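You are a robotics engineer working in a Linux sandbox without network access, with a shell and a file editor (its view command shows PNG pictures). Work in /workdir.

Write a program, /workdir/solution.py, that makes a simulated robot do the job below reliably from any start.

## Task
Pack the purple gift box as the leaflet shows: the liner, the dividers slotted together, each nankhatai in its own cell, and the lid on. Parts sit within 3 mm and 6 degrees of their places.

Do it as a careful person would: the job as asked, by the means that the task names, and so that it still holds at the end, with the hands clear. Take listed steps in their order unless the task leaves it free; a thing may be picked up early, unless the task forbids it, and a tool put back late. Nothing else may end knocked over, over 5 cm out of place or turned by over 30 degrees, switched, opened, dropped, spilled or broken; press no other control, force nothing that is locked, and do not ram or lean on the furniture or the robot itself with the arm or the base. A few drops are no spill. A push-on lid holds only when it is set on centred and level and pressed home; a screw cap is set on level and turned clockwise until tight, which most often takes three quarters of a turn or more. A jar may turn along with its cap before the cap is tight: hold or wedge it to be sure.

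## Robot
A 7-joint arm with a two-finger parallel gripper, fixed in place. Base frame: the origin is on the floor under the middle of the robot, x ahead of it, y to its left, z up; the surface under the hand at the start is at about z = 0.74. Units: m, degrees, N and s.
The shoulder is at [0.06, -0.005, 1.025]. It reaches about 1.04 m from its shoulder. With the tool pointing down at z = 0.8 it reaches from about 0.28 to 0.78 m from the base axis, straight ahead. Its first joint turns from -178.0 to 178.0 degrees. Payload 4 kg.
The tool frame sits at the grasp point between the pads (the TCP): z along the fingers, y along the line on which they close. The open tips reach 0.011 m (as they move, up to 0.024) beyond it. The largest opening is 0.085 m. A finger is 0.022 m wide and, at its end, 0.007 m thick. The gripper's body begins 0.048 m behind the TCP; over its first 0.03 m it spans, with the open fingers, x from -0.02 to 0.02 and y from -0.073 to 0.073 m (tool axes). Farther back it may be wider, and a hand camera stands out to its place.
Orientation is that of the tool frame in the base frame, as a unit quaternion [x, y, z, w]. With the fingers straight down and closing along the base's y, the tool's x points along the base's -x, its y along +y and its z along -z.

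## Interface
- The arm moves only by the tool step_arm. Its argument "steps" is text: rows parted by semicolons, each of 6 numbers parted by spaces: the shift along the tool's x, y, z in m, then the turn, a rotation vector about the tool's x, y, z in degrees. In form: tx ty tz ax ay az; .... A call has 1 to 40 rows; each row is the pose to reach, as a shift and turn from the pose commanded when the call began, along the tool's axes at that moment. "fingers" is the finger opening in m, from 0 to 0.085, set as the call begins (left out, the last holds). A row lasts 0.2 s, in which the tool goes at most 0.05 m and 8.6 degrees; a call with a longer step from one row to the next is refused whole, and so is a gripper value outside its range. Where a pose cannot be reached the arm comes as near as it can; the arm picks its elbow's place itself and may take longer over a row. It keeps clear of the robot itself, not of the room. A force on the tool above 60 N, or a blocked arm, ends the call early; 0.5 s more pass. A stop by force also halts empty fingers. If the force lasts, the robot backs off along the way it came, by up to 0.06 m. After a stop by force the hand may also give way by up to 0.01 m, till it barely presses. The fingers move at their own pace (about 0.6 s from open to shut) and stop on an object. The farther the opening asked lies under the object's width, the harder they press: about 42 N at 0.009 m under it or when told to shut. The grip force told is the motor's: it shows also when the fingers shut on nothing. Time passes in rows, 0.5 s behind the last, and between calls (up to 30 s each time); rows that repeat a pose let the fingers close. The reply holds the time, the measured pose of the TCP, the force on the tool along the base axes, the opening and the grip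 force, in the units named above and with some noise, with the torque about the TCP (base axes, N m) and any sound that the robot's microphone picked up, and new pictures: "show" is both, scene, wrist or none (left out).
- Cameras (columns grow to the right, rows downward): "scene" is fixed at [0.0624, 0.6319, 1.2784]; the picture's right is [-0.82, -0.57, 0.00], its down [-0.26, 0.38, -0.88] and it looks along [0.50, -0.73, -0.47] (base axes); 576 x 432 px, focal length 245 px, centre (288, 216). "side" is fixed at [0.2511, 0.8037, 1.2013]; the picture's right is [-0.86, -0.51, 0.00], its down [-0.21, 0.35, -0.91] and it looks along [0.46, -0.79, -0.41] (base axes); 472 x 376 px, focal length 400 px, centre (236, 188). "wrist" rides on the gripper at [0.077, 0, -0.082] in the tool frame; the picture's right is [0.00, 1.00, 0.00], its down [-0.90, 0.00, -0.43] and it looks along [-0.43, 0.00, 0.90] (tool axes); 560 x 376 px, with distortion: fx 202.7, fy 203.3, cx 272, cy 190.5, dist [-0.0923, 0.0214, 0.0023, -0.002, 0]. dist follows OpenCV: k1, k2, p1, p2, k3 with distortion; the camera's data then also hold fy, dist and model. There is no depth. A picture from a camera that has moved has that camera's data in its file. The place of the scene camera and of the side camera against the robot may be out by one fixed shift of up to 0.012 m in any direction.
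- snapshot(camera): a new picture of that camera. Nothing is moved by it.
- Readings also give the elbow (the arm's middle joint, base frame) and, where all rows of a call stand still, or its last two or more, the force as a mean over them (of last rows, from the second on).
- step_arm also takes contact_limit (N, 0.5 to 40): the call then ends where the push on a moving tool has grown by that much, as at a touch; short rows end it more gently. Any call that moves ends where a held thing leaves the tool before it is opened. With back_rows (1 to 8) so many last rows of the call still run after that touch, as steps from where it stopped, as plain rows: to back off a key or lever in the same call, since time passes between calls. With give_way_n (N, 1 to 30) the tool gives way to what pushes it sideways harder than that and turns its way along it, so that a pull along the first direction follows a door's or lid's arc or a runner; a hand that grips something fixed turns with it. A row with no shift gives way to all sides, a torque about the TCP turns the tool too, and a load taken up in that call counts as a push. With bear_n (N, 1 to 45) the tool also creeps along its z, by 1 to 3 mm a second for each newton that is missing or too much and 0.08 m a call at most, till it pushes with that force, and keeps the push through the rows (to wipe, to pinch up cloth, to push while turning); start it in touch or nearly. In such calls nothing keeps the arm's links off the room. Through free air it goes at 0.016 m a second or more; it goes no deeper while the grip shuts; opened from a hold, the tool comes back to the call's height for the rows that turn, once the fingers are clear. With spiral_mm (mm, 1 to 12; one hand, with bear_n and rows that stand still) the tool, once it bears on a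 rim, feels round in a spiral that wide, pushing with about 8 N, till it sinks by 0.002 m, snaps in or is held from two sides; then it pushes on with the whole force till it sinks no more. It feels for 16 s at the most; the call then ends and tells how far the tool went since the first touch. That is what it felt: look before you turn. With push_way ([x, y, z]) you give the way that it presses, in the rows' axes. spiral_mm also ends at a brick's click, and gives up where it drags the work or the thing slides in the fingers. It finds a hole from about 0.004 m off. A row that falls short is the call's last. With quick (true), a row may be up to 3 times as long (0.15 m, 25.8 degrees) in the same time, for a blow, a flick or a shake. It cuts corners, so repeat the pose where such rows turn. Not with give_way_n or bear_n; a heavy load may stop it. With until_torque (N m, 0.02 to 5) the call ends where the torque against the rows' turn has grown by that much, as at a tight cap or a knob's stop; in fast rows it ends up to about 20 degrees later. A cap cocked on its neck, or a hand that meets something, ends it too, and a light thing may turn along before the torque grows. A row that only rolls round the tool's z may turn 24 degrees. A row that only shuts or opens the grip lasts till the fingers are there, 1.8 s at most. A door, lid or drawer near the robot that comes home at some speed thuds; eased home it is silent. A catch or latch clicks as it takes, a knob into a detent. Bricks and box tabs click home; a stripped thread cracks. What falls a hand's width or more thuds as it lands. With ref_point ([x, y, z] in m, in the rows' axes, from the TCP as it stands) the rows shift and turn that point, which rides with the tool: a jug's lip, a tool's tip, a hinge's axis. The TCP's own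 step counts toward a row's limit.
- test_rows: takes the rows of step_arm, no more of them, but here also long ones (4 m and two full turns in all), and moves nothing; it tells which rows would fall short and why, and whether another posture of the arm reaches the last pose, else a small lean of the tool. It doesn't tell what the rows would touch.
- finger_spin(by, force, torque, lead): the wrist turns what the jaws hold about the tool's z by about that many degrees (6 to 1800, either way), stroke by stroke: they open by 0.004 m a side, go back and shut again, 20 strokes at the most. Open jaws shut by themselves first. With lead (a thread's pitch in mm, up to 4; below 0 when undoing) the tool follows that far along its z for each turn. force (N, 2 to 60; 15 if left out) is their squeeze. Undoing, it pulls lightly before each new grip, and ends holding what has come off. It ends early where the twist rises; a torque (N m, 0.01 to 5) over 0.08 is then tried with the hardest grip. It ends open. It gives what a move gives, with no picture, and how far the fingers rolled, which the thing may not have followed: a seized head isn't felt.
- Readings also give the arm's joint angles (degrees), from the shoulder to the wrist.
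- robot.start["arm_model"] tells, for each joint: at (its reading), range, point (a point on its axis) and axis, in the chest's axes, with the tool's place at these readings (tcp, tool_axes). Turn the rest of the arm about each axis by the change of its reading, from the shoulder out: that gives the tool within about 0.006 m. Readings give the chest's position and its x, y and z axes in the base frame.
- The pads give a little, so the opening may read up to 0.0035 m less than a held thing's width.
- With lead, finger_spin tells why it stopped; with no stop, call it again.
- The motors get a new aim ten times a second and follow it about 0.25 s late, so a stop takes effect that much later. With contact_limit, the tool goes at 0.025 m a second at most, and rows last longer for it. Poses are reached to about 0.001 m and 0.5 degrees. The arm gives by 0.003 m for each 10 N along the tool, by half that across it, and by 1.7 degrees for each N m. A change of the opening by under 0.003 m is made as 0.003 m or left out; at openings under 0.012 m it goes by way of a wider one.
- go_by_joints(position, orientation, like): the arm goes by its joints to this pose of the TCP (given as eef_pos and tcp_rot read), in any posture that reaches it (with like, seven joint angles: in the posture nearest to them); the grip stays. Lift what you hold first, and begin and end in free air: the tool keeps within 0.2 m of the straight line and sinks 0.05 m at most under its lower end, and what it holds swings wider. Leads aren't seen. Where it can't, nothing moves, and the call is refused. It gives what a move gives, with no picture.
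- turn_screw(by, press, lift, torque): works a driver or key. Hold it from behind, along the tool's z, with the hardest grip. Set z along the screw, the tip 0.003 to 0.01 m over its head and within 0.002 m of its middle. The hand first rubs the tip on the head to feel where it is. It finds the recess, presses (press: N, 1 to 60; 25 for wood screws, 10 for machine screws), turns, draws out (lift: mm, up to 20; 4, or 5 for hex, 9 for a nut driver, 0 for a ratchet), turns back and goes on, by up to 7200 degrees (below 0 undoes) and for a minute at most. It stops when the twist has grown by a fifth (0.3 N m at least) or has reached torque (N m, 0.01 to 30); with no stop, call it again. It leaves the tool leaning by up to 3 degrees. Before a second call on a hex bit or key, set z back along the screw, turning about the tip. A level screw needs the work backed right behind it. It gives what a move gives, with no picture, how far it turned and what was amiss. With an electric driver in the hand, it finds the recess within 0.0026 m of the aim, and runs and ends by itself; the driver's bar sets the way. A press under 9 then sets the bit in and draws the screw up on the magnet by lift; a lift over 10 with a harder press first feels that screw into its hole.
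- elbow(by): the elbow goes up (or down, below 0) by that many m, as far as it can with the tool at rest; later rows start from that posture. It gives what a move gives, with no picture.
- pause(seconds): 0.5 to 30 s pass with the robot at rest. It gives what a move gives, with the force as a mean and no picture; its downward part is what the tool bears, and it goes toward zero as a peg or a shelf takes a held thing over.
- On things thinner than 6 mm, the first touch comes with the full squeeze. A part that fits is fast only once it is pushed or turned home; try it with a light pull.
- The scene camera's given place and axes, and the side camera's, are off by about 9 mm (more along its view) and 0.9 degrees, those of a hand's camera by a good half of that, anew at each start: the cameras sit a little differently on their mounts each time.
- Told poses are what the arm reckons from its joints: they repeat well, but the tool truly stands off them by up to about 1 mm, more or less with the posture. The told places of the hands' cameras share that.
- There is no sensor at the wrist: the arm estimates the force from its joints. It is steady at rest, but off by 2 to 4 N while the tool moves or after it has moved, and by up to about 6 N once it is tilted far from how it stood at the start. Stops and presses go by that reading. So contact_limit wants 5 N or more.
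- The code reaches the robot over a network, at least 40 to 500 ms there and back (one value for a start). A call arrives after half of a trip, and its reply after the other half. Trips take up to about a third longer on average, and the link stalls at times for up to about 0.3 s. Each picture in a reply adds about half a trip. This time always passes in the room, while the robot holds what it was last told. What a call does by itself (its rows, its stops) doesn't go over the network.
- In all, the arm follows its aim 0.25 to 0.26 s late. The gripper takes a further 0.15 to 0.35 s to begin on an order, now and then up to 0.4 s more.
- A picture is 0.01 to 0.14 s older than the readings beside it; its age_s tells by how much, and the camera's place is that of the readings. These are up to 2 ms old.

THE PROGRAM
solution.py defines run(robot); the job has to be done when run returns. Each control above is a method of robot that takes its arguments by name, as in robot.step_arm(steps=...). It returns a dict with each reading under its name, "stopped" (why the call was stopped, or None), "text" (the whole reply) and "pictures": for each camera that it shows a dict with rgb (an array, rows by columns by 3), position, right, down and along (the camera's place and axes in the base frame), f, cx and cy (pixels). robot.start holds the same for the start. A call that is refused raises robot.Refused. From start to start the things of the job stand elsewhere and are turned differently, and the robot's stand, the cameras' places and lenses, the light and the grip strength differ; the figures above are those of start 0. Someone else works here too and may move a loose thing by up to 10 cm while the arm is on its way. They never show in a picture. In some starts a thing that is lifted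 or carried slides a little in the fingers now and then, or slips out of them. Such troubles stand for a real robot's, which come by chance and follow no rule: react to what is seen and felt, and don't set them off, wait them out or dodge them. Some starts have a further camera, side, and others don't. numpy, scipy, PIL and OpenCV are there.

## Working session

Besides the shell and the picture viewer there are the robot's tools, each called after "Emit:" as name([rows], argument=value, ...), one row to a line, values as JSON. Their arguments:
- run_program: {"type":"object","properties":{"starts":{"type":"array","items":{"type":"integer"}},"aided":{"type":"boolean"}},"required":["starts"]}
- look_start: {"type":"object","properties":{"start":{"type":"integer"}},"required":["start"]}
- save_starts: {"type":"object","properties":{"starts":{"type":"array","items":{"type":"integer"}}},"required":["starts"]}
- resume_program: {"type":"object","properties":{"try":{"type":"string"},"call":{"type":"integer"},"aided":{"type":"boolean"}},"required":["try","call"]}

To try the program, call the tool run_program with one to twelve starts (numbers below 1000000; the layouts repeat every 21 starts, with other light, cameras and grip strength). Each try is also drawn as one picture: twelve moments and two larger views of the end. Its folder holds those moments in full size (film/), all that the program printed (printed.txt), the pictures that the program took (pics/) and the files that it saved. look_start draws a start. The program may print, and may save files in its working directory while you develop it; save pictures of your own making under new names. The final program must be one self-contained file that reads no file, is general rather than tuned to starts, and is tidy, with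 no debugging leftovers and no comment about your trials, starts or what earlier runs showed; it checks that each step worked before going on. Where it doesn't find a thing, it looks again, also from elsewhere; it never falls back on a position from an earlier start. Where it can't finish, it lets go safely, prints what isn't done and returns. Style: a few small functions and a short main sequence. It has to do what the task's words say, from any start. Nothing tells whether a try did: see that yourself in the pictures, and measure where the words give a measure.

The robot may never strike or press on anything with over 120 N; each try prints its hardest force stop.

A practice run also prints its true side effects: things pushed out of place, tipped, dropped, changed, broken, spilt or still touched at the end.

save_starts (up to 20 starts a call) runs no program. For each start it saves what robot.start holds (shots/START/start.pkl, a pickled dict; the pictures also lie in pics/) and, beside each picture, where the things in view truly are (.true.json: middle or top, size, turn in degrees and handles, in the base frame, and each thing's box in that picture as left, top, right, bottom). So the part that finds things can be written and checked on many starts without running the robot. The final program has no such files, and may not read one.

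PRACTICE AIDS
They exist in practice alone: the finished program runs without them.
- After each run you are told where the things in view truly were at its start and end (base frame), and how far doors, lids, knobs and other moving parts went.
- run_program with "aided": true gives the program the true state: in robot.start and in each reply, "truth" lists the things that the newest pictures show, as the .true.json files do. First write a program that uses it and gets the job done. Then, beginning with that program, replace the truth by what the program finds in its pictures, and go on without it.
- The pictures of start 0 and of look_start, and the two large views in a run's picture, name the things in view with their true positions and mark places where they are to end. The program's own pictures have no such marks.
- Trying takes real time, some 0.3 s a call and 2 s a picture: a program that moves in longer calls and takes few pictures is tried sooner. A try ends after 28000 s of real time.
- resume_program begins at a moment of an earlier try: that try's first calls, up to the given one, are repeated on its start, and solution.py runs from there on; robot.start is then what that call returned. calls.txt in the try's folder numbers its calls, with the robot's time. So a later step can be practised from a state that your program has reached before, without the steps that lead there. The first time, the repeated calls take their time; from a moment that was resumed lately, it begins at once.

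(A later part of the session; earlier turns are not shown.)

```bash
cd /workdir && cat src/a_*.py src/b_*.py
```

```text
"""Packs the gift box: liner, long and short dividers, twelve nankhatai, lid."""
from contextlib import suppress
from functools import cache
from itertools import product

import cv2
import numpy as np
from scipy.ndimage import gaussian_filter1d, map_coordinates
from scipy.optimize import least_squares
from scipy.spatial.transform import Rotation

# ---------------------------------------------------------------- the parts (m)
TABLE = 0.74
BOX = (0.220, 0.168, 0.016)
LINER = (0.2126, 0.1606, 0.024)
LID = (0.220, 0.168, 0.023)
LONG, SHORT = (0.205, 0.002, 0.018), (0.153, 0.002, 0.018)
RACK = (0.21, 0.13, 0.006)
LEAFLET = (0.427, 0.30)
SLOPE = np.array([0.0, 0.5, 0.866])  # up the leaflet's face, in its own frame
CAKE = (0.042, 0.042, 0.028)
WALL, FLOOR = 0.003, 0.004
PITCH = 0.052
UP = np.array([0.0, 0.0, 1.0])


class Trouble(Exception):
    """A step that did not work."""


# ---------------------------------------------------------------- poses as 4 x 4 matrices
def pose(p=(0, 0, 0), turn=(0, 0, 0)):
    """A shift and a turn (rotation vector, degrees), or an array of them."""
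    p, turn = np.broadcast_arrays(np.asarray(p, float), np.asarray(turn, float))
    T = np.zeros((*p.shape[:-1], 4, 4))
    T[..., :3, :3] = Rotation.from_rotvec(turn.reshape(-1, 3).copy(), degrees=True).as_matrix().reshape(*p.shape, 3)
    T[..., :3, 3], T[..., 3, 3] = p, 1
    return T


def level(p, yaw):
    return pose(p, np.multiply.outer(yaw, UP))


def hand(p, heading, lean=0.0):
    """The tool with its camera side toward heading, the fingers leaning that way from straight down."""
    return level(p, heading) @ pose(turn=(0, -lean, 0)) @ pose(turn=(180, 0, 0))


def pinch(p, heading, lean, gap):
    """The tool with its finger tips, at this opening, on either side of p."""
    return hand(p, heading, lean) @ pose((0, 0, -tip_of(gap)))


def inv(T):
    return np.linalg.inv(T)


def at(T, points):
    return np.asarray(points, float) @ T[:3, :3].T + T[:3, 3]


def raised(T, dz):
    return pose((0, 0, dz)) @ T


def turn_of(T):
    return Rotation.from_matrix(T[:3, :3]).as_rotvec(degrees=True)


def yaw_of(T):
    return np.degrees(np.arctan2(T[1, 0], T[0, 0]))


def tilt_of(T):
    return np.degrees(np.arccos(min(T[2, 2], 1.0)))


def wrap(angle, period=360.0):
    return (angle + period / 2) % period - period / 2


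def norm(v):
    return np.linalg.norm(v, axis=-1)


def tip_of(gap):
    """How far the finger tips reach beyond the TCP at this opening."""
    return np.sqrt(0.0575 ** 2 - (gap / 2 - 0.0057) ** 2) - 0.033


def hand_blocks(gap):
    """The fingers, their links and the palm as (low, high) corners in the tool frame."""
    y, z = gap / 2, tip_of(gap)
    blocks = [((-0.02, -0.04, -0.085), (0.02, 0.04, -0.048))]
    for x, y0, y1, z0, z1 in ((0.011, y, y + 0.008, z - 0.018, z), (0.011, y, y + 0.013, z - 0.036, z - 0.018),
                              (0.0195, y - 0.002, y + 0.03, z - 0.06, z - 0.036),
                              (0.0195, min(y, 0.012), 0.073, -0.085, z - 0.052)):
        blocks += [((-x, y0, z0), (x, y1, z1)), ((-x, -y1, z0), (x, -y0, z1))]
    return blocks


@cache
def hand_points(gap):
    """Points all over the hand, its camera and the wrist."""
    blocks = hand_blocks(gap) + [((0.04, -0.025, -0.115), (0.112, 0.025, -0.068)),
                                 ((-0.058, -0.02, -0.125), (0.04, 0.02, -0.082)),
                                 ((0.0, -0.046, -0.16), (0.085, 0.046, -0.125)),
                                 ((-0.042, -0.042, -0.3), (0.042, 0.042, -0.085))]
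    points = []
    for low, high in blocks:
        spacing = 0.006 if high[2] > -0.02 else 0.014
        ticks = [np.linspace(a, b, 2 + int((b - a) / spacing)) for a, b in zip(low, high)]
        grid = np.stack(np.meshgrid(*ticks), -1).reshape(-1, 3)
        points.append(grid[np.any((grid == low) | (grid == high), 1)])
    return np.concatenate(points)


def corners(size):
    return np.array([(x * size[0] / 2, y * size[1] / 2, 0) for x in (-1, 1) for y in (-1, 1)])


def solid_blocks(size):
    return [((-size[0] / 2, -size[1] / 2, 0), (size[0] / 2, size[1] / 2, size[2]))]


def wall_blocks(size):
    a, b, h = size[0] / 2, size[1] / 2, size[2]
    return [((-a, -b, 0), (a, WALL - b, h)), ((-a, b - WALL, 0), (a, b, h)),
            ((-a, -b, 0), (WALL - a, b, h)), ((a - WALL, -b, 0), (a, b, h))]


def shadowed(eye, points, T, blocks, margin):
    """Which points the blocks (in frame T) hide from the eye."""
    origin = at(inv(T), eye)
    way = at(inv(T), points) - origin + 1e-12
    hit = np.zeros(way.shape[:-1], bool)
    for low, high in blocks:
        a, b = (np.array(low) - margin - origin) / way, (np.array(high) + margin - origin) / way
        near, far = np.minimum(a, b).max(-1), np.maximum(a, b).min(-1)
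        hit |= (near < far) & (near < 1) & (far > 0)
    return hit


# ---------------------------------------------------------------- pictures
class Eye:
    """The hand camera's mount and white balance, both refined while the job runs."""

    def __init__(self):
        self.told = self.mount = pose((0.077, 0, -0.0817), (0, -25.5, 0)) @ pose(turn=(0, 0, 90))
        self.white = np.ones(3, np.float32)


def tool_of(reply):
    return pose(reply['eef_pos'], Rotation.from_quat(reply['tcp_rot']).as_rotvec(degrees=True))


def camera_of(picture):
    axes = np.c_[picture['right'], picture['down'], picture['along']]
    return pose(picture['position'], Rotation.from_matrix(axes).as_rotvec(degrees=True))


def chroma(rgb):
    """Log ratios red/green and blue/green, and the log of green."""
    logs = np.log(rgb + 6)
    return logs[..., 0] - logs[..., 1], logs[..., 2] - logs[..., 1], logs[..., 1]


class View:
    """A picture of the hand camera, with the tool's pose."""

    def __init__(self, reply, eye):
        self.picture, self.eye = reply['pictures']['wrist'], eye
        self.raw = self.picture['rgb'].astype(np.float32)
        self.gap = reply['finger_gap']
        self.reading = tool_of(reply)

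    @property
    def tool(self):
        T = camera_of(self.picture) @ inv(self.eye.told)  # the camera's axes are told more finely
        T[:3, 3] = self.reading[:3, 3]
        return T

    @property
    def camera(self):
        return self.tool @ self.eye.mount

    @property
    def rgb(self):
        return (self.raw + 6) * self.eye.white - 6

    def pixels(self, local):
        """Pixels of points given in the camera's frame; far outside for those behind it."""
        p = self.picture
        depth = np.maximum(local[..., 2], 1e-3)
        x, y = local[..., 0] / depth, local[..., 1] / depth
        k1, k2, p1, p2, k3 = p.get('dist', np.zeros(5))
        r = x * x + y * y
        s = 1 + r * (k1 + r * (k2 + r * k3))
        return np.stack([p['cx'] + p['f'] * (x * s + 2 * p1 * x * y + p2 * (r + 2 * x * x)),
                         p['cy'] + p.get('fy', p['f']) * (y * s + p1 * (r + 2 * y * y) + 2 * p2 * x * y)], -1)

    def project(self, points):
        return self.pixels(at(inv(self.camera), points))

    def framed(self, points, border=4):
        uv = self.project(points)
        return np.all((uv > border) & (uv < np.array(self.raw.shape[1::-1]) - 1 - border), -1)

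    def sees(self, points, screens=(), border=4):
        """Which points are in the picture and hidden neither by the hand nor by screens (pose, blocks, margin)."""
        seen = self.framed(points, border)
        for T, blocks, margin in [(self.tool, hand_blocks(self.gap), 0.002), *screens]:
            seen[seen] = ~shadowed(self.camera[:3, 3], points[seen], T, blocks, margin)
        return seen

    def hand_mask(self):
        """The pixels that the hand covers, and the picture's border."""
        mask = np.ones(self.raw.shape[:2], np.uint8)
        mask[2:-2, 2:-2] = 0
        for block in hand_blocks(self.gap):
            points = at(self.tool, np.stack(np.meshgrid(*np.linspace(*block, 6).T), -1).reshape(-1, 3))
            if (near := self.framed(points, -60)).any():
                cv2.fillConvexPoly(mask, cv2.convexHull(np.int32(self.project(points[near]))), 1)
        return cv2.dilate(mask, np.ones((5, 5))) > 0

    def sample(self, image, points):
        uv = np.clip(self.project(points), -9, 9999).astype(np.float32)
        return cv2.remap(image, uv[..., 0], uv[..., 1], cv2.INTER_LINEAR, borderMode=cv2.BORDER_REPLICATE)

    def tones(self, blur):
        """The picture's chroma, its light as against the table's, and where the table shows."""
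        a, b, light = chroma(np.maximum(cv2.GaussianBlur(self.rgb, (0, 0), blur), 0))
        table = (np.hypot(a + 0.15, b + 0.07) < 0.1) & (a < -0.07) & (light > 3.5)
        return a, b, light - (np.median(light[table]) if table.sum() > 2000 else 4.8), table

    def colours(self):
        """Masks of the colours that the things have."""
        a, b, light, table = self.tones(0.8)
        return dict(
            table=table,
            purple=(a > 0.15) & (b > 0.3 * a) & (light < -0.25),
            gold=(b < -0.35) & (a > -0.02) & (a < -0.3 * b),
            brass=(b < -0.2) & (a > -0.02),
            knob=(b < -0.8) & (a > 0.25),
            wood=(a > 0.1) & (b < -1.05 * a) & (b > -3 * a) & (b > -0.7),
            pistachio=(b < -0.3) & (a < -0.02),
            rose=(a > 0.2) & (b > -0.25 * a) & ((b < 0.3 * a) & (light > -0.7) | (a > 0.55) & (b < 0.45 * a)),
            cocoa=(a > 0.14) & (b < -0.3 * a) & (b > -1.05 * a) & (light < -0.1))


def balance(eye, views):
    """Sets the white balance by the table top, the greenest of the large things."""
    a, b, light = chroma(np.concatenate([cv2.blur(v.raw, (5, 5))[::3, ::3] for v in views]))
    a, b = a[light > 3.8], b[light > 3.8]
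    green = abs(a + b / 2 - np.percentile(a + b / 2, 8)) < 0.05
    eye.white = np.exp([-0.15 - np.median(a[green]), 0, -0.07 - np.median(b[green])]).astype(np.float32)


class Plan:
    """Colour masks of several views, laid over a level plane and seen from above."""

    def __init__(self, views, centre, half, height, step, screens=()):
        self.step = step
        ticks = np.arange(-half, half, step)
        x, y = np.meshgrid(centre[0] + ticks, centre[1] + ticks)
        self.points = np.dstack([x, y, np.full_like(x, height)])
        self.masks, total = {}, 1e-6
        for view in views:
            weight = view.sees(self.points, screens) / norm(self.points - view.camera[:3, 3]) ** 6
            total = total + weight
            for name, mask in view.colours().items():
                self.masks[name] = self.masks.get(name, 0) + weight * view.sample(mask.astype(np.float32), self.points)
        self.masks = {name: (mask / total).astype(np.float32) for name, mask in self.masks.items()}
        self.seen = (total > 1e-5).astype(np.float32)

    def rectangle(self, terms, size):
        """The level pose and score of the best match. A term is (image, from, to, weight): the image's mean
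        over the band between these two distances outside the rectangle's outline."""
        n = int(np.hypot(*size[:2]) / 2 / self.step) + 8
        x, y = np.meshgrid(*[np.arange(-n, n + 1) * self.step] * 2)
        best = (None, -np.inf)
        for yaw in range(0, 180, 3):
            c, s = np.cos(np.radians(yaw)), np.sin(np.radians(yaw))
            out = np.maximum(abs(c * x + s * y) - size[0] / 2, abs(c * y - s * x) - size[1] / 2)
            score = 0
            for image, lo, hi, weight in terms:
                band = ((out > lo) & (out <= hi)).astype(np.float32)
                score = score + weight * cv2.filter2D(image, -1, band / band.sum(), borderType=cv2.BORDER_CONSTANT)
            i = np.unravel_index(score.argmax(), score.shape)
            if score[i] > best[1]:
                best = (level((*self.points[i][:2], TABLE), yaw), score[i])
        return best

    def find(self, name):
        m = self.masks
        size, least, terms = {
            'box': (BOX, 0.7, [(m['purple'], -1, 0, 1), (m['purple'], 0.004, 0.016, -0.5), (m['knob'], -1, -0.06, -3)]),
            'lid': (LID, 0.9, [(m['purple'], -0.05, 0, 1), (m['purple'], 0.004, 0.016, -0.5), (m['knob'], -1, -0.06, 2)]),
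            'liner': (LINER, 0.5, [(m['brass'], -0.007, 0.004, 1), (m['brass'], -1, -0.025, -1)]),
            'rack': (RACK, 0.4, [(m['wood'], -1, 0, 1), (m['wood'], 0.004, 0.016, -1), (m['table'], 0.004, 0.016, 0.2)]),
        }[name]
        T, score = self.rectangle(terms, size)
        print('   find', name, '%.2f' % score)  #D
        return T if score > least else None
```

```bash
cd /workdir && cat src/c_*.py src/d_*.py
```

```text
# ---------------------------------------------------------------- fitting parts to their edges
GREEN, GREENISH, GOLD, WHITE = (0, 1, 0), (-0.6, 1, -0.4), (1, 0, -0.5), (0, 0, 1)
PURPLE, LIGHT, PAPER = (0.7, 0, 0.7), (0.3, 0.4, 0.3), (1, -0.6, 0)


class Edge:
    """Points on a part's edge. The channel rises toward `across`; with a width, it is a bright strip.
    The edge counts only where the camera is at least `slant` off it toward `side`."""

    def __init__(self, points, along, across, channel, width=0.0, side=(0, 0, 0), slant=0.01):
        self.points = np.array(points, float).reshape(-1, 3)
        self.along, self.across, self.side = (np.array(v, float) for v in (along, across, side))
        self.channel, self.width, self.slant = np.array(channel, np.float32), width, slant * norm(self.side)


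def outline(size, z, channel, inset=0.0, rise=1, side=0, width=0.0):
    """The four sides of a rectangle; rise and side are +1 for outward and -1 for inward."""
    edges = []
    for out in np.array([(1, 0, 0), (-1, 0, 0), (0, 1, 0), (0, -1, 0)]):
        along = np.cross(UP, out)
        reach, half = abs(out[:2]) @ size[:2] / 2 - inset, abs(along[:2]) @ size[:2] / 2 - inset - 0.007
        points = out * reach + UP * z + np.outer(np.linspace(-half, half, int(half / 0.002)), along)
        edges.append(Edge(points, along, out * rise, channel, width, out * side))
    return edges


def find_edge(view, T, edge, window, screens):
    """Looks across an edge for it: the part's points that are in sight, where they show, the normals
    in the picture, which of them were found, and whether they run along x."""
    world, R = at(T, edge.points), T[:3, :3]
    keep = (view.camera[:3, 3] - world) @ R @ edge.side >= edge.slant
    keep[keep] = view.sees(world[keep], screens)
    if not keep.any():
        return None
    world = world[keep]
    uv = view.project(world)
    tangent = view.project(world + 1e-4 * R @ edge.along) - uv
    tangent /= norm(tangent)[:, None]
    normal = tangent[:, ::-1] * (1, -1)
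    scale = np.sum((view.project(world + 1e-4 * R @ edge.across) - uv) * normal, 1) / 1e-4
    normal *= np.sign(scale)[:, None]
    half = np.maximum(abs(scale) * edge.width / 2, 0.9) * (edge.width > 0)
    steps = np.arange(-window, window + 0.01, 0.25)
    image = view.rgb @ edge.channel

    def slope(shift):
        s = np.arange(-window - 2, window + 2.01, 0.25) + shift[:, None]
        grid = (uv[:, None, None] + s[..., None, None] * normal[:, None, None]
                + np.arange(-1, 2)[:, None] * tangent[:, None, None])
        profile = map_coordinates(image, [grid[..., 1], grid[..., 0]], order=1, mode='nearest').mean(2)
        return 4 * gaussian_filter1d(profile, 2, axis=1, order=1)[:, 8:-8]

    flanks = [slope(-half), -slope(half)] if edge.width else [slope(half)]
    score = np.min(flanks, 0) + 0.3 * np.mean(flanks, 0)
    peak = (score * (1 - 0.3 * (steps / window) ** 2)).argmax(1)
    rows, offset, found = np.arange(len(uv)), 0, True
    for flank in flanks:
        near = np.where(abs(np.arange(len(steps)) - peak[:, None]) <= 3, flank, -np.inf).argmax(1)
        i = np.clip(near, 1, len(steps) - 2)
        a, b, c = flank[rows, i - 1], flank[rows, i], flank[rows, i + 1]
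        found = found & (b > 2.5) & (b >= a) & (b >= c)
        offset = offset + (steps[i] + np.clip(0.125 * (a - c) / np.minimum(a - 2 * b + c, -1e-6), -0.2, 0.2))
    uv += normal * (offset / len(flanks))[:, None]
    return edge.points[keep], uv, normal, found, np.full(len(uv), edge.along[0] != 0)


class Sighting:
    """All the edge points of a part that one view shows."""

    def __init__(self, view, T, edges, window, screens=()):
        hits = [h for h in (find_edge(view, T, e, window, screens) for e in edges) if h]
        hits.append((np.zeros((0, 3)), np.zeros((0, 2)), np.zeros((0, 2)), np.zeros(0, bool), np.zeros(0, bool)))
        points, uv, normal, found, way = (np.concatenate(column) for column in zip(*hits))
        self.view, self.expected = view, np.bincount(way, minlength=2)
        self.points, self.uv, self.normal, self.way = points[found], uv[found], normal[found], way[found]

    def errors(self, in_camera):
        return np.sum((self.view.pixels(at(in_camera, self.points)) - self.uv) * self.normal, 1)

    def share(self, T):
        """The share of the expected points that lie where this pose puts them, in the worse of the two directions."""
        agree = abs(self.errors(inv(self.view.camera) @ T)) < 0.8
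        return min(np.bincount(self.way[agree], minlength=2) / np.maximum(self.expected, 10))


def nudge(x):
    """A pose from millimetres and degrees."""
    x = np.asarray(x)
    return pose(x[..., :3] / 1000, x[..., 3:6])


def solve(errors, x, slack, window):
    """Robust least squares of pixel errors, with x held near zero within its slack."""
    scale = max(0.25, window / 6)

    def cost(x):
        e = errors(x)
        return np.r_[np.sign(e) * np.sqrt(np.log1p((e / scale) ** 2)) * scale, x / slack]
    return least_squares(cost, x, x_scale=np.minimum(slack, 1), max_nfev=15).x


FLAT = np.array([30, 30, 1e-3, 1e-3, 1e-3, 10])  # how far a part may be off (mm, degrees) when it lies on something
LOOSE = np.array([30, 30, 20, 10, 10, 10])
NARROW, WIDE = (7, 4, 2, 1.5), (14, 7, 4, 2, 1.5)  # how far from where they are expected edges are sought (px)
SURE, SEEN = 0.75, 0.36  # shares of a part's edge points: beyond doubt, and enough


def fit(view, T, edges, slack=FLAT, screens=(), windows=NARROW):
    """The pose near T that best explains a part's edges, and the share of edge points that agree."""
    x, in_camera = np.zeros(6), inv(view.camera) @ T
    for window in windows:
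        sighting = Sighting(view, T @ nudge(x), edges, window, screens)
        x = solve(lambda x: sighting.errors(in_camera @ nudge(x)), x, slack, window)
    return T @ nudge(x), sighting.share(T @ nudge(x))


def best_fit(fits):
    return max(fits, key=lambda result: result[1])


def divider_edges(size):
    """The ends of a standing divider's top, and that edge of it which is away from the camera."""
    half, top = size[0] / 2, size[2]
    x = np.arange(0.008 - half, half - 0.007, 0.002)
    line = np.outer(x[abs(wrap(x - (size == SHORT) * PITCH / 2, PITCH)) > 0.005], (1, 0, 0)) + top * UP
    return ([Edge([(s * half, 0, top)] * 10, (0, 1, 0), (-s, 0, 0), WHITE) for s in (-1, 1)]
            + [Edge(line + (0, s * 0.0011, 0), (1, 0, 0), (0, -s, 0), WHITE, side=(0, -s, 0), slant=0) for s in (-1, 1)])


def leaflet_edges():
    half = LEAFLET[0] / 2
    sides = [Edge((end * half, 0, 0) + np.outer(np.linspace(0.01, 0.15, 30), SLOPE), SLOPE, (-end, 0, 0), PAPER)
             for end in (-1, 1)]
    return sides + [Edge(np.outer(np.linspace(-half, half, 80), (1, 0, 0)), (1, 0, 0), SLOPE, PAPER)]


EDGES = dict(box=outline(BOX, BOX[2], GREENISH, side=-1) + outline(BOX, 0, GREEN, side=1)
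             + outline(BOX, BOX[2], PURPLE, inset=WALL, side=-1) + outline(BOX, BOX[2], PURPLE, rise=-1, side=1),
             liner=outline(LINER, LINER[2], GOLD, inset=WALL / 2, width=WALL),
             lid=outline((0.2, 0.1483), LID[2], LIGHT, width=0.0012))


def calibrate(eye, views, parts):
    """Refines the camera's mount from views of parts (pose, edges) on the table.
    Gives the parts' poses and the share of edge points that agree."""
    x = np.zeros(7 + 3 * len(parts))
    slack = np.r_[30, 30, 30, 3, 3, 3, 3, [30, 30, 10] * len(parts)]
    tools = [view.tool for view in views]

    def poses(x):
        return [T @ nudge([dx, dy, x[6], 0, 0, yaw]) for (T, _), (dx, dy, yaw) in zip(parts, x[7:].reshape(-1, 3))]

    def errors(x):
        mount, placed = eye.told @ nudge(x), poses(x)
        return np.concatenate([s.errors(inv(tool @ mount) @ T)
                               for tool, row in zip(tools, sightings) for s, T in zip(row, placed)])

    for window in (12, 8, 5, 3, 2, 1.5):
        sightings = [[Sighting(view, T, edges, window) for T, (_, edges) in zip(poses(x), parts)] for view in views]
        x = solve(errors, x, slack, window)
        eye.mount = eye.told @ nudge(x)
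    return poses(x), min(row[0].share(poses(x)[0]) for row in sightings)


# ---------------------------------------------------------------- the arm
HAND_LENGTH = 0.31   # from the wrist's centre to the TCP
REACH = 0.722        # from the shoulder to the wrist's centre, with the elbow still a little bent
FOLDED = 0.3         # the same, with the elbow bent nearly to its end


class Arm:
    def __init__(self, robot):
        self.robot, self.reply = robot, robot.start
        self.aim = self.tool
        self.eye = Eye()
        self.load = np.zeros((0, 3))  # the corners of what the hand holds, in the tool frame
        self.left_at = self.aim       # where it last parted with a thing
        self.shoulder = np.array(robot.start['chest position']) + robot.start['arm_model']['point'][1]

    @property
    def tool(self):
        return tool_of(self.reply)

    @property
    def gap(self):
        return self.reply['finger_gap']

    @property
    def holding(self):
        return len(self.load) > 0 and self.gap > 0.001 and self.reply['finger_force'] > 0.35

    def bearing(self, p):
        return np.degrees(np.arctan2(p[1] - self.shoulder[1], p[0] - self.shoulder[0]))

    def stretch(self, T):
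        return norm(at(T, (0, 0, -HAND_LENGTH)) - self.shoulder)

    def reaches(self, *poses, reach=REACH):
        return all(FOLDED < self.stretch(T) < reach and abs(self.split(T)[3]) < 135 for T in poses)

    def in_reach(self, T, reach=REACH):
        """T, shifted on the level to or from the shoulder as far as the arm needs."""
        arm = at(T, (0, 0, -HAND_LENGTH)) - self.shoulder
        span = np.sqrt(np.maximum(np.square([FOLDED, reach]) - arm[2] ** 2, 0))
        return pose((*(arm[:2] * (np.clip(norm(arm[:2]), *span) / norm(arm[:2]) - 1)), 0)) @ T

    def polar(self, radius, bearing, z):
        return at(level((*self.shoulder[:2], z), bearing), (radius, 0, 0))

    def split(self, T):
        """A pose as wrist x and y, TCP height, heading from the wrist's bearing, and lean (rotation vector)."""
        wrist = at(T, (0, 0, -HAND_LENGTH))
        axis = np.cross(-UP, T[:3, 2])
        lean = axis / max(norm(axis), 1e-9) * np.degrees(np.arccos(np.clip(-T[2, 2], -1, 1)))
        heading = yaw_of(pose(turn=-lean) @ T)
        return np.r_[wrist[:2], T[2, 3], wrap(heading - self.bearing(wrist)), at(level(np.zeros(3), -heading), lean)]

    def join(self, v):
        T = level(np.zeros(3), self.bearing(v) + v[3]) @ pose(turn=v[4:]) @ pose(turn=(180, 0, 0))
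        T[:3, 3] = *(v[:2] + HAND_LENGTH * T[:2, 2]), v[2]
        return T

    def between(self, A, B, pace):
        """Row poses from A to B that stay within reach and never wind the wrist up."""
        a, b = self.split(A), self.split(B)
        for n in range(1, 400):
            poses = [A] + [self.in_reach(self.join(a + (b - a) * i / n), np.inf) for i in range(1, n)] + [B]
            steps = [inv(P) @ Q for P, Q in zip(poses, poses[1:])]
            if all(norm(S[:3, 3]) <= pace * 1.001 and norm(turn_of(S)) <= min(8.2, 400 * pace) for S in steps):
                break
        return poses[1:]

    def step(self, poses, **options):
        """One call. Keeps the aim in step with the pose that the robot has been told. Tells whether it ran to its end."""
        rows = [np.r_[S[:3, 3], turn_of(S)] for S in (inv(self.aim) @ T for T in poses)]
        self.reply = self.robot.step_arm(steps='; '.join(' '.join(f'{v:.6f}' for v in row) for row in rows), **options)
        if self.reply['stopped'] or 'out of reach' in self.reply['text']:
            print('   STOP', self.reply['stopped'], '|', self.reply['text'].split('time:')[0][:200], self.reply['wrist_force'], (self.tool[:3, 3] - poses[-1][:3, 3]) * 1e3)  #D
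            way, gone = (poses[-1] - self.aim)[:3, 3], (self.tool - self.aim)[:3, 3]
            on_line = "row's line" in str(self.reply['stopped'])
            self.aim = pose(way * (way @ gone) / (way @ way + 1e-12)) @ self.aim if on_line else self.tool
            if 'left the tool' in str(self.reply['stopped']):
                self.unload()
                raise Trouble('it slipped out of the fingers')
            return False
        miss = inv(poses[-1]) @ self.tool
        follow = 0 if 'contact_limit' in options else 0.25 / max(1.0, norm(miss[:3, 3]) / 0.0015)
        self.aim = poses[-1] @ pose(follow * miss[:3, 3], follow * turn_of(miss))
        return True

    def attempt(self, *waypoints, pace=0.045, rest=1, show='none', **options):
        """Goes through the waypoints. Tells whether it got to the last."""
        poses = [self.aim]
        for T in waypoints:
            poses += self.between(poses[-1], T, pace)
        poses = poses[1:] + [poses[-1]] * rest
        while poses:
            batch, poses = poses[:30], poses[30:]
            if not self.step(batch, show='none' if poses else show, **options):
                return False
        return True

    def move(self, *waypoints, **options):
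        if not self.attempt(*waypoints, **options):
            raise Trouble(f"the arm stopped short: {self.reply['stopped'] or 'out of reach'}")

    def lower(self, T, limit, **options):
        """Comes down to T by feel. Tells whether it got there; one stop may be the force reading's noise."""
        return any(self.attempt(T, contact_limit=limit, **options) or norm(self.tool[:3, 3] - T[:3, 3]) < 0.0012
                   for _ in range(2))

    def rise(self, height, **options):
        self.move(self.in_reach(raised(self.aim, height), REACH + 0.01), **options)

    def look(self, *waypoints, rest=2, **options):
        self.move(*(waypoints or [self.aim]), rest=rest, show='wrist', **options)
        return View(self.reply, self.eye)

    def grip(self, opening):
        self.step([self.aim] * 5, fingers=opening)

    def unload(self):
        if len(self.load):
            self.load, self.left_at = self.load[:0], self.aim

    def release(self, opening):
        self.unload()
        self.grip(opening)

    def settle(self, T, points, tolerance=0.0003):
        """The joints stick a little: comes to T afresh until these points of the tool stand true in plan."""
        bias = np.zeros(3)
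        for attempt in range(14):
            side = (-1) ** attempt
            aside = pose((0, 0, 0.004)) @ T @ pose((0.002 * side, 0.002 * side, 0), (0, 0, 2.5 * side))
            self.move(aside, pose(bias) @ T, pace=0.01, rest=2)
            miss = (at(self.tool, points) - at(T, points))[:, :2]
            if abs(miss).max() < tolerance * (1 + attempt / 10):
                break
            bias[:2] -= 0.3 * miss.mean(0)
        print('   settle', attempt, (miss * 1e3).round(2).tolist())  #D

    def lift_elbow(self):
        self.reply = self.robot.elbow(by=0.3)

    def unfold(self, bearing):
        """Goes to a pose high over the table, with the elbow up and the wrist in the middle of its range."""
        T = hand(self.polar(0.43, bearing, 1.1), bearing, 32)
        with suppress(self.robot.Refused):
            self.reply = self.robot.go_by_joints(position=T[:3, 3].tolist(), like=[-bearing, 10, 0, 100, 0, 40, 0],
                                                 orientation=Rotation.from_matrix(T[:3, :3]).as_quat().tolist())
            self.aim = T

    def unwind(self):
        """Undoes it if the wrist has flipped over or the elbow has swung out."""
        upper_arm, forearm = np.abs(self.reply['joint angles'])[[2, 4]]
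        if forearm > 100:
            print('   UNWIND', self.reply['joint angles'])  #D
            self.rise(1.1 - self.aim[2, 3])
            self.unfold(self.bearing(self.aim[:3, 3]))
            print('   unwound', self.reply['joint angles'])  #D
        elif upper_arm > 50 and self.reply['elbow'][2] < 1.25:
            print('   elbow', self.reply['joint angles'])  #D
            self.lift_elbow()
```

```bash
cd /workdir && cat src/e_*.py
```

```text
# ---------------------------------------------------------------- the bench: where things are, and ways between them
CLEAR = TABLE + 0.075   # the hand and its load travel above this height
OVERVIEWS = ((0.43, 32, (60, 20, -20)), (0.36, 14, (-45, 0, 45, 90)), (0.56, 34, (55, 25, -5, -35)))
BLOCKS = dict(box=wall_blocks(BOX) + solid_blocks((*BOX[:2], FLOOR)), liner=wall_blocks(LINER),
              lid=solid_blocks(LID) + solid_blocks((0.032, 0.032, 0.046)),
              rack=solid_blocks(RACK) + [((x - 0.005, -0.063, 0), (x + 0.005, 0.063, 0.014)) for x in (-0.065, 0.065)])


def ways_to_rest(T):
    """How the liner or the lid may rest after a fall, if it shows at T: on top of something, or aslant."""
    yield from (raised(T, height) for height in (FLOOR, BOX[2], FLOOR + LINER[2]))
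    for way in range(0, 360, 45):
        for angle in (7, 12):
            aslant = T @ pose(turn=at(level(np.zeros(3), way), (angle, 0, 0)))
            yield raised(aslant, T[2, 3] - at(aslant, corners(LID))[:, 2].min())


class Bench:
    def __init__(self, arm):
        self.arm, self.where, self.loose = arm, {}, {'liner', 'lid'}
        self.racked, self.seated = [], []  # dividers as (pose, size); the seated ones in the liner's frame
        self.cakes, self.filled = [], []   # loose cakes, and the cells that have theirs
        self.refuge = None                 # the tool pose at which the thing in the hand can be put down

    def dividers(self):
        return self.racked + [(self.where['liner'] @ seat, size) for seat, size in self.seated]

    def solids(self, but=None):
        """The poses and blocks of the things that a hand has to keep clear of."""
        return ([(T, BLOCKS[name]) for name, T in self.where.items() if name != but]
                + [(T, solid_blocks(size)) for T, size in self.dividers()])

    def overviews(self):
        """Pictures of the whole table; each time it is asked, with more of them from elsewhere."""
        arm, views = self.arm, []
        for radius, lean, bearings in OVERVIEWS:
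            if arm.aim[2, 3] < 0.95:
                arm.rise(0.95 - arm.aim[2, 3], fingers=0.085)
            views = views + [arm.look(hand(arm.polar(radius, b, 1.1), b, lean), fingers=0.085) for b in bearings]
            yield views

    def survey(self):
        """Finds the things, and the mount and white balance of the camera."""
        arm = self.arm
        arm.unfold(60)
        for views in self.overviews():
            balance(arm.eye, views)
            plan = Plan(views, (0.6, 0.1), 0.72, TABLE + 0.012, 0.004)
            self.where = {name: plan.find(name) for name in BLOCKS}
            if all(T is not None for T in self.where.values()) and (close := self.calibrate()):
                self.table = self.where['lid'][2, 3] = self.where['rack'][2, 3] = self.where['box'][2, 3]
                self.leaflet = find_leaflet(views + close, self.where['box'], self.where['rack'])
                self.clearing = self.bare_spot(plan, (0.24, 0.07), self.where['liner'][:3, 3])
                return list_cakes(self, views, (0.6, 0.25), 0.6)
        raise Trouble('the parts are not all to be seen')

    def calibrate(self):
        """Looks at the box from all round. Gives the pictures if they agree with each other."""
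        arm, box = self.arm, self.where['box']
        bearing = arm.bearing(box[:3, 3])
        spot = level(arm.polar(min(norm(box[:2, 3] - arm.shoulder[:2]), 0.72), bearing, 0), bearing)
        views = [arm.look(hand(at(spot, p), bearing + heading, lean)) for p, heading, lean in (
            ((-0.08, 0, 0.89), -100, 0), ((-0.04, -0.04, 0.88), -50, 25), ((-0.01, 0, 0.86), 0, 30),
            ((-0.07, 0, 0.89), 0, 0), ((-0.04, 0.04, 0.88), 50, 25), ((-0.08, 0, 0.89), 100, 0))]
        poses, share = calibrate(arm.eye, views, [(self.where[name], EDGES[name]) for name in ('box', 'liner')])
        self.where['box'], self.where['liner'] = poses
        print('cal', share, (inv(arm.eye.told) @ arm.eye.mount)[:3, 3] * 1e3, poses[0][:3, 3], yaw_of(poses[0]))  #D
        return views if share > 0.5 else None

    def plan(self, views, centre, half, height, step=0.004):
        """A plan that leaves out what is printed on the leaflet."""
        face = self.leaflet @ pose(turn=(60, 0, 0)) @ pose((0, LEAFLET[1] / 2, -0.002))
        return Plan(views, centre, half, height, step, [(face, solid_blocks((*LEAFLET, 0.002)), 0.001)])

    def bare_spot(self, plan, size, near):
        """The pose of a bare patch of the table in easy reach, and near a point if it can be."""
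        radius = norm((plan.points - self.arm.shoulder)[..., :2])
        ahead = at(inv(self.leaflet), plan.points)[..., 1] < -0.1
        ease = np.float32(np.exp(-((radius - 0.55) / 0.25) ** 2) - norm(plan.points - near) + ahead)
        bare = plan.masks['table'] + plan.masks['gold']
        T, score = plan.rectangle([(bare, -1, 0, 1), (bare, 0, 0.03, 0.3), (ease, -1, 0, 0.3)], size)
        print('   bare', '%.2f' % score, T[:3, 3], yaw_of(T))  #D
        return raised(T, self.table - TABLE)

    def spot(self, name, views):
        """Roughly where these views show a thing, turned as nearly as can be as it was; None if they do not."""
        old = self.where[name]
        z = self.table if name in self.loose else old[2, 3]
        T = self.plan(views, old[:3, 3], min(0.15 + 0.13 * len(views), 0.7), z + 0.014).find(name)
        return None if T is None else level((*T[:2, 3], z), yaw_of(old) + wrap(yaw_of(T) - yaw_of(old), 180))

    def track(self, name, view, screens=()):
        """Measures a thing anew in this view, where it was or else where it shows. Tells whether it did."""
        T, share = fit(view, self.where[name], EDGES[name], FLAT, screens)
        if share < SURE and (rough := self.spot(name, [view])) is not None:
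            T, share = best_fit([(T, share), fit(view, rough, EDGES[name], FLAT, screens, WIDE)])
            if share < SURE and name in self.loose:
                fallen = best_fit(fit(view, start, EDGES[name], LOOSE, screens, WIDE) for start in ways_to_rest(rough))
                T, share = fallen if fallen[1] > share + 0.15 else (T, share)
        print('   track', name, '%.2f' % share, (T[:3, 3] - self.where[name][:3, 3]) * 1e3, '%.2f' % wrap(yaw_of(T) - yaw_of(self.where[name])), '%.1f' % tilt_of(T))  #D
        if share > (0.55 if name in self.loose else SEEN):
            self.where[name] = T
            if name == 'liner' and name not in self.loose:
                self.where['box'] = raised(T, -FLOOR)
            return True
        return False

    def above(self, p, height=0.12):
        """A pose from which the camera looks down on p."""
        bearing = self.arm.bearing(p)
        lean = np.interp(norm(p[:2] - self.arm.shoulder[:2]), (0.25, 0.5, 0.75, 0.98), (-10, 20, 20, 50))
        return self.in_front(hand(at(level(p, bearing), (-0.05, 0, height)), bearing, lean))

    def look_at(self, p, height=0.12):
        self.arm.unwind()
        return self.look(self.above(p, height), fingers=0.085)

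    def searches(self, p, *heights):
        """Ever wider sets of pictures in which to look for a thing that was at p."""
        yield from ([self.look_at(p, height)] for height in (*heights, 0.26))
        yield from self.overviews()

    def locate(self, name):
        """Goes to look at a thing, and searches for it if it is not there. Gives the view that shows it."""
        searches = self.searches(self.where[name][:3, 3])
        for _ in range(7):
            before = self.where[name][:3, 3]
            view = self.look_at(before, 0.13)
            if not self.track(name, view):
                rough = next((T for views in searches if (T := self.spot(name, views)) is not None), None)
                if rough is None:
                    break
                self.where[name] = rough
            elif norm(self.where[name][:3, 3] - before) < 0.04:
                return view
        raise Trouble(f'the {name} is not to be seen')

    def off_leaflet(self, points):
        """The distance of points from the leaflet and the space behind it."""
        p = at(inv(self.leaflet), points)
        return np.maximum(abs(p[..., 0]) - LEAFLET[0] / 2, p @ np.cross((1, 0, 0), SLOPE))

    def bulk(self, T):
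        """Points of the hand and its load with the tool at T."""
        return at(T, np.r_[hand_points(0.085), self.arm.load])

    def in_front(self, T):
        """T, drawn back until the hand is in reach and in front of the leaflet's plane."""
        ahead = at(inv(self.leaflet), self.bulk(T)) @ np.cross((1, 0, 0), SLOPE)
        return self.arm.in_reach(pose(self.leaflet[:3, 1] * min(0.0, ahead.min() - 0.015) / SLOPE[2]) @ T)

    def way(self, T):
        """Waypoints to T: up, across in front of the leaflet, and down."""
        arm = self.arm
        if norm((inv(arm.aim) @ T)[:3, 3]) < 0.035 and norm(turn_of(inv(arm.aim) @ T)) < 8:
            return [T]
        start, end = (raised(P, max(0.0, CLEAR - self.bulk(P)[:, 2].min())) for P in (arm.aim, T))
        points = [arm.in_reach(start), self.in_front(start), self.in_front(end), arm.in_reach(end)]
        return [P for P, Q in zip(points, [arm.aim] + points) if not np.allclose(P, Q) and not np.allclose(P, T)] + [T]

    def go(self, T, **options):
        self.arm.move(*self.way(T), **options)

    def look(self, T, **options):
        return self.arm.look(*self.way(T), **options)

    def put_down(self):
        if self.arm.holding:
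            self.go(raised(self.refuge, 0.025))
            self.arm.lower(self.refuge, 6, pace=0.005)
            if self.arm.gap < WALL - 0.0005:  # lets a divider's foot down on the table, and rights it again
                self.arm.release(0.012)
                self.arm.grip(0.0)

    def let_go(self):
        """Opens the hand and rises."""
        arm = self.arm
        arm.release(min(arm.gap + 0.012, 0.085))
        arm.rise(max(0.0, CLEAR - self.bulk(arm.aim)[:, 2].min()), pace=0.02)


class Relief:
    """How high things stand round a spot, on a millimetre grid."""

    def __init__(self, bench, centre, but=None):
        self.corner, self.maps = centre[:2] - 0.35, {}
        tops = [at(T, corners(np.subtract(high, low))[[0, 1, 3, 2]] + (*np.add(low, high)[:2] / 2, high[2]))
                for T, blocks in bench.solids(but) for low, high in blocks]
        cakes = [cake.p for cake in bench.cakes if cake is not but] + [at(bench.where['liner'], p) for p in bench.filled]
        circle = np.array([at(level((0, 0, 0), a), (1, 0, 0)) for a in range(0, 360, 15)])
        tops += [p + r * circle + z * UP for p in cakes
                 for r, z in ((0.021, 0.019), (0.0195, 0.022), (0.017, 0.025), (0.013, 0.028))]
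        self.heights = np.full((700, 700), TABLE, np.float32)
        for top in sorted(tops, key=lambda top: top[:, 2].max()):
            cv2.fillConvexPoly(self.heights, self.cells(top), float(top[:, 2].max()))

    def cells(self, points):
        return np.round((points[:, :2] - self.corner) * 1000).astype(np.int32)

    def rise(self, points, margin):
        """How far these points have to rise to be clear of all that stands within margin (mm) of them."""
        if margin not in self.maps:
            disc = cv2.getStructuringElement(cv2.MORPH_ELLIPSE, (2 * margin + 1,) * 2)
            self.maps[margin] = cv2.dilate(self.heights, disc)
        j, i = np.clip(self.cells(points), 0, 699).T
        return np.max(self.maps[margin][i, j] - points[:, 2])


def find_leaflet(views, box, rack):
    """The leaflet's pose. It stands behind the box, as seen from the rack."""
    behind = box if at(inv(box), rack[:3, 3])[1] < 0 else box @ level((0, 0, 0), 180)
    along, up = np.linspace(-1, 1, 15) * LEAFLET[0] / 2, np.linspace(0.01, 0.08, 6)
    rim = [np.outer(along, (1, 0, 0))] + [x * np.array((1, 0, 0)) + np.outer(up, SLOPE) for x in along[[0, -1]]]
    out = np.repeat([-SLOPE, (-1, 0, 0), (1, 0, 0)], [len(r) for r in rim], 0) * 0.008
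    poses = np.array([behind @ level((x, y, 0), yaw) for x in np.arange(-0.16, 0.16, 0.008)
                      for y in np.arange(0.08, 0.28, 0.008) for yaw in range(-24, 25, 3)])
    score = 0
    for view in views:
        table = view.colours()['table'].astype(np.float32)
        inner, outer = (np.einsum('nij,kj->nki', poses[:, :3, :3], np.concatenate(rim) + s * out) + poses[:, None, :3, 3]
                        for s in (-1, 1))
        score = score + np.sum((view.sample(table, outer) - view.sample(table, inner)) * view.framed(outer), 1)
    T = poses[score.argmax()]
    view = max(views, key=lambda v: Sighting(v, T, leaflet_edges(), 1).expected.sum())
    T, share = fit(view, T, leaflet_edges())
    print('leaflet', share, T[:3, 3], yaw_of(T), score.max())  #D
    return T
```

```bash
cd /workdir && cat src/f_parts.py
```

```text
# ---------------------------------------------------------------- liner, dividers and lid
def wall_grips(y, z, rise, least, cost=0):
    """Pinches on a wall that runs along x, with their costs. They lean so that the camera sees the wall's end."""
    for lean in range(least, 46, 3):
        s = np.sin(np.radians(lean))
        for way in (1, -1):
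            yield cost + lean, pinch((0.005 * way * s, y, z + rise * s), 90 - 90 * way, lean, WALL)


def knob_grips():
    for lean in range(15, 64, 3):
        centre = (0, 0, LID[2] + 0.011 + 0.007 * np.sin(np.radians(lean)))
        for heading in range(0, 360, 10):
            yield lean, hand(centre, heading, lean) @ pose((0, 0, 0.007 - tip_of(0.03)))


def lies_true(view, T, edges):
    """Whether a part shows at T, level and at its height."""
    fitted, share = fit(view, T, edges, LOOSE)
    print('   true?', '%.2f' % share, (inv(T) @ fitted)[:3, 3] * 1e3, turn_of(inv(T) @ fitted))  #D
    off = inv(T) @ fitted
    return share > 0.5 and np.all(abs(off[:3, 3]) < (0.003, 0.003, 0.002)) and norm(turn_of(off)) < 1.5


class Part:
    """A thing that is pinched, carried over its seat and lowered into it.
    Over the seat, it meets the box at the height `entry` and is let go at `release`.
    In the fingers it may slide by `slack` (mm, degrees)."""
    slack = np.array([5, 5, 20, 1e-3, 1e-3, 10])

    def do(self, bench):
        insert(bench, self, *take(bench, self))

    def find(self, bench):
        bench.locate(self.name)
        return bench.where[self.name]

    def put(self, bench, T):
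        bench.where[self.name] = T

    def refuge(self, bench, held):
        return bench.arm.aim

    def aside(self, held):
        """Where to hold it so that the camera sees the box: ahead of the seat, and to the left."""
        return np.zeros(3)


class Liner(Part):
    name, base, size, thickness, opening = 'liner', 'box', LINER, WALL, 0.024
    entry, release, seat = BOX[2] - FLOOR, 0.005, pose((0, 0, FLOOR))
    edges, blocks = EDGES['liner'], BLOCKS['liner']
    grips = [grip for y in (-1, 1) for depth, cost in ((0.016, 0), (0.011, 30))
             for grip in wall_grips(y * (LINER[1] - WALL) / 2, LINER[2] - depth, 0.011, 9, cost)]

    def aside(self, held):
        return np.array((0.014, -0.013 * np.sign(held[1, 3]), 0))

    def done(self, bench):
        view, T = bench.locate('liner'), bench.where['liner']
        T, _ = fit(view, level((*T[:2, 3], bench.table + FLOOR), yaw_of(T)), self.edges)
        floor = view.sample(np.float32(view.colours()['purple']), at(T, corners((0.15, 0.1)))[None])
        if floor.min() > 0.5 and lies_true(view, T, self.edges):
            bench.loose.remove('liner')
            bench.where.update(liner=T, box=raised(T, -FLOOR))
        return 'liner' not in bench.loose


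class Lid(Part):
    name, base, size, thickness, opening = 'lid', 'liner', LID, 0.032, 0.055
    entry, release, seat = FLOOR + LINER[2] - BOX[2], -0.002, pose((0, 0, BOX[2] - FLOOR))
    edges, blocks, slack = EDGES['lid'], BLOCKS['lid'], LOOSE
    grips = list(knob_grips())

    def aside(self, held):
        return np.array((-0.055, 0.04, 0))

    def done(self, bench):
        return lies_true(bench.locate('lid'), bench.where['liner'] @ self.seat, self.edges)


class Divider(Part):
    base, thickness, opening, entry, release = 'liner', LONG[1], 0.016, LINER[2], 0.0005
    slack = np.array([1e-3, 3, 20, 1e-3, 1e-3, 3])

    def __init__(self, size, place):
        self.name, self.size = 'long divider' if size == LONG else 'short divider', size
        self.seat = level((0, place, 0), 0) if size == LONG else level((place, 0, 0), 90)
        self.edges, self.blocks = divider_edges(size), solid_blocks(size)
        self.grips = list(wall_grips(0, size[2] - 0.013, 0.009, 18))
        self.taken = False

    def find(self, bench):
        if not self.taken:
            bench.racked = look_at_rack(bench)
            mine = [i for i, (_, size) in enumerate(bench.racked) if size == self.size]
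            if mine:
                return bench.racked.pop(min(mine, key=lambda i: norm((bench.racked[i][0] - bench.where['box'])[:3, 3])))[0]
        return stand_up(bench, self.size)

    def put(self, bench, T):
        self.taken = True

    def refuge(self, bench, held):
        return over_clearing(bench, inv(held))

    def done(self, bench):
        view = bench.locate('liner')
        T = bench.where['liner'] @ self.seat
        fitted, share = fit(view, T, self.edges)
        print('   placed', '%.2f' % share, (inv(T) @ fitted)[:2, 3] * 1e3, '%.2f' % yaw_of(inv(T) @ fitted), at(inv(T), view.camera[:3, 3]) * 1e3)  #D
        if share > SEEN and norm((inv(T) @ fitted)[:2, 3]) < 0.0025 and abs(yaw_of(inv(T) @ fitted)) < 1.5:
            bench.seated.append((self.seat, self.size))
            return True
        return False


def look_at_rack(bench):
    """Finds the rack anew. Gives the dividers in it."""
    before = bench.where['rack'][:3, 3]
    for views in bench.searches(before, 0.12):
        if (rack := bench.spot('rack', views)) is not None:
            bench.where['rack'] = rack
            near = views[0].tool[2, 3] < TABLE + 0.15 and norm(rack[:3, 3] - before) < 0.04
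            return dividers_in(views[0] if near else bench.look_at(rack[:3, 3]), rack)
    raise Trouble('the rack is not to be seen')


def dividers_in(view, rack):
    """The poses and sizes of the dividers that stand in the rack."""
    _, b, light = chroma(view.rgb)
    x, y = np.meshgrid(np.arange(-0.13, 0.13, 0.002), np.arange(-0.08, 0.08, 0.001))

    def ridges(frame):
        points = at(frame, np.dstack([x, y, 0 * x + LONG[2]]))
        blue = view.sample(b + light, points)
        ridge = np.tanh(np.clip(blue - np.maximum(np.roll(blue, 3, 0), np.roll(blue, -3, 0)), 0, 1) / 0.25)
        return np.where(view.sees(points), ridge, np.float32(0.5))

    frame = max((rack @ level((0, 0, RACK[2]), yaw) for yaw in np.arange(-6, 6.1, 0.5)),
                key=lambda frame: np.sum(ridges(frame).mean(1) ** 4))
    ridge, found, sizes = ridges(frame) - 0.5, [], (LONG, SHORT)
    kernels = [np.float32([[-1] * 6 + [1] * round(size[0] / 0.002) + [-1] * 6]) for size in sizes]
    while True:
        score = np.array([cv2.filter2D(ridge, -1, k, borderType=cv2.BORDER_CONSTANT) - 300 * abs(x) for k in kernels])
        if score.max() < 24:
            return found
        k, i, j = np.unravel_index(score.argmax(), score.shape)
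        found.append((frame @ pose((x[i, j], y[i, j], 0)), sizes[k]))
        ridge[abs(y - y[i, j]) < 0.012] = -0.5
        print('   divider', sizes[k][0], '%.1f %.1f' % (score.max(), score[1 - k, i].max()), found[-1][0][:3, 3], yaw_of(frame))  #D


def choose_grip(bench, part, source):
    """The part's pose in the tool frame and its seat, for the easiest grip that serves at both ends."""
    arm, options, relief = bench.arm, [], Relief(bench, source[:3, 3], part.name)
    seats = [part.seat, part.seat @ level((0, 0, 0), 180)]
    seat = min(seats, key=lambda seat: abs(yaw_of(inv(source) @ bench.where[part.base] @ seat)))
    for cost, grip in part.grips:
        for seat in seats if isinstance(part, Divider) else [seat]:
            ends = source @ grip, bench.where[part.base] @ seat @ grip
            poses = [*ends, raised(ends[0], 0.035), raised(ends[1], part.entry + 0.018)]
            if arm.reaches(*poses, reach=REACH + 0.01):
                stretch = [arm.stretch(T) for T in poses]
                options.append((cost + 3000 * max(0.0, max(stretch) - REACH + 0.01) + 30 * np.mean(stretch)
                                + 0.04 * sum(abs(arm.split(T)[3]) for T in ends), ends, inv(grip), seat))
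    for cost, ends, held, seat in sorted(options, key=lambda option: option[0]):
        points = [at(T, hand_points(part.opening)) for T in ends]
        if bench.off_leaflet(np.concatenate(points)).min() > 0.008 and relief.rise(points[0], 1) < 0:
            print('   grip', '%.1f' % cost, [(round(arm.stretch(T), 3), arm.split(T)[3:].round(0)) for T in ends])  #D
            return held, seat
    raise Trouble(f'the hand cannot get at the {part.name}')


def take(bench, part):
    """Picks a part up. Gives its pose in the tool frame, and its seat."""
    arm = bench.arm
    guess = part.find(bench)
    held, seat = choose_grip(bench, part, guess)
    view = bench.look(raised(guess, 0.035) @ inv(held), fingers=part.opening)
    slack = LOOSE if tilt_of(guess) > 1 and part.name in bench.loose else FLAT
    source, share = best_fit(fit(view, guess, part.edges, slack, windows=windows) for windows in (NARROW, WIDE))
    print('   take', part.name, '%.2f' % share, (inv(guess) @ source)[:3, 3] * 1e3, source[:3, 3], yaw_of(source))  #D
    if share < SEEN:
        raise Trouble('it is no longer where it was')
    arm.move(raised(source, 0.016) @ inv(held))
    if not arm.lower(source @ inv(held), 8):
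        raise Trouble('the fingers met something')
    view = arm.look(fingers=0.0, rest=5)
    print('   gap', arm.gap, arm.reply['finger_force'])  #D
    if not 0.5 * part.thickness < arm.gap < part.thickness + 0.003:
        raise Trouble('the fingers missed it')
    part.put(bench, source)
    held = measure(view, inv(view.tool) @ source, part.edges, FLAT)
    arm.load, bench.refuge = at(held, corners(part.size)), part.refuge(bench, held)
    arm.rise(0.03, pace=0.01)
    return held, seat


def measure(view, held, edges, slack):
    """The pose of a held part in the tool frame, as this view shows it."""
    T = view.tool @ held
    fitted, share = fit(view, T, edges, slack)
    if share < SURE:
        fitted, share = best_fit([(fitted, share)] + [fit(view, raised(T, -slide), edges, slack, windows=WIDE)
                                                      for slide in (0, 0.005, 0.01) if slack[2] > 1000 * slide])
    print('   held', '%.2f' % share, (inv(T) @ fitted)[:3, 3] * 1e3, turn_of(inv(T) @ fitted))  #D
    if share < SEEN:
        raise Trouble('it does not sit in the fingers as it should')
    return inv(view.tool) @ fitted


def insert(bench, part, held, seat):
    """Brings the part in the hand over its seat, lowers it and lets it go."""
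    arm = bench.arm
    for _ in range(5):
        expected = bench.where[part.base] @ seat
        hover = raised(expected, part.entry + 0.018) @ inv(held)
        aside = at(level(np.zeros(3), yaw_of(hover)), part.aside(held))
        view = bench.look(arm.in_reach(pose(aside) @ hover, REACH + 0.01))
        held = measure(view, held, part.edges, part.slack)
        arm.load = at(held, corners(part.size))
        if not bench.track(part.base, view, [(view.tool @ held, part.blocks, 0.001)]):
            raise Trouble('the box is not to be seen')
        goal = bench.where[part.base] @ seat
        if norm(goal[:3, 3] - expected[:3, 3]) > 0.01:
            continue
        arm.move(raised(goal, part.entry + 0.012) @ inv(held))
        arm.settle(raised(goal, part.entry + 0.008) @ inv(held), arm.load, 0.0004)
        held = measure(arm.look(), held, part.edges, part.slack)
        if abs(at(arm.tool @ held, corners(part.size)) - at(arm.tool, arm.load))[:, :2].max() > 0.001:
            continue
        down = raised(arm.aim, (goal - arm.tool @ held)[2, 3] + part.release)
        arm.lower(down, 8, pace=0.003, rest=2)
        print('  down', arm.reply['wrist_force'], ((at(arm.tool @ held, corners(part.size)) - at(goal, corners(part.size))) @ goal[:3, :3] * 1e3).round(2)[[0, 3]].tolist())  #D
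        if arm.tool[2, 3] > down[2, 3] + 0.002 - min(part.release, 0):
            break
        part.put(bench, goal)
        arm.release(part.thickness + 0.012)
        return arm.rise(0.03, pace=0.015)
    raise Trouble('it does not go in')
```

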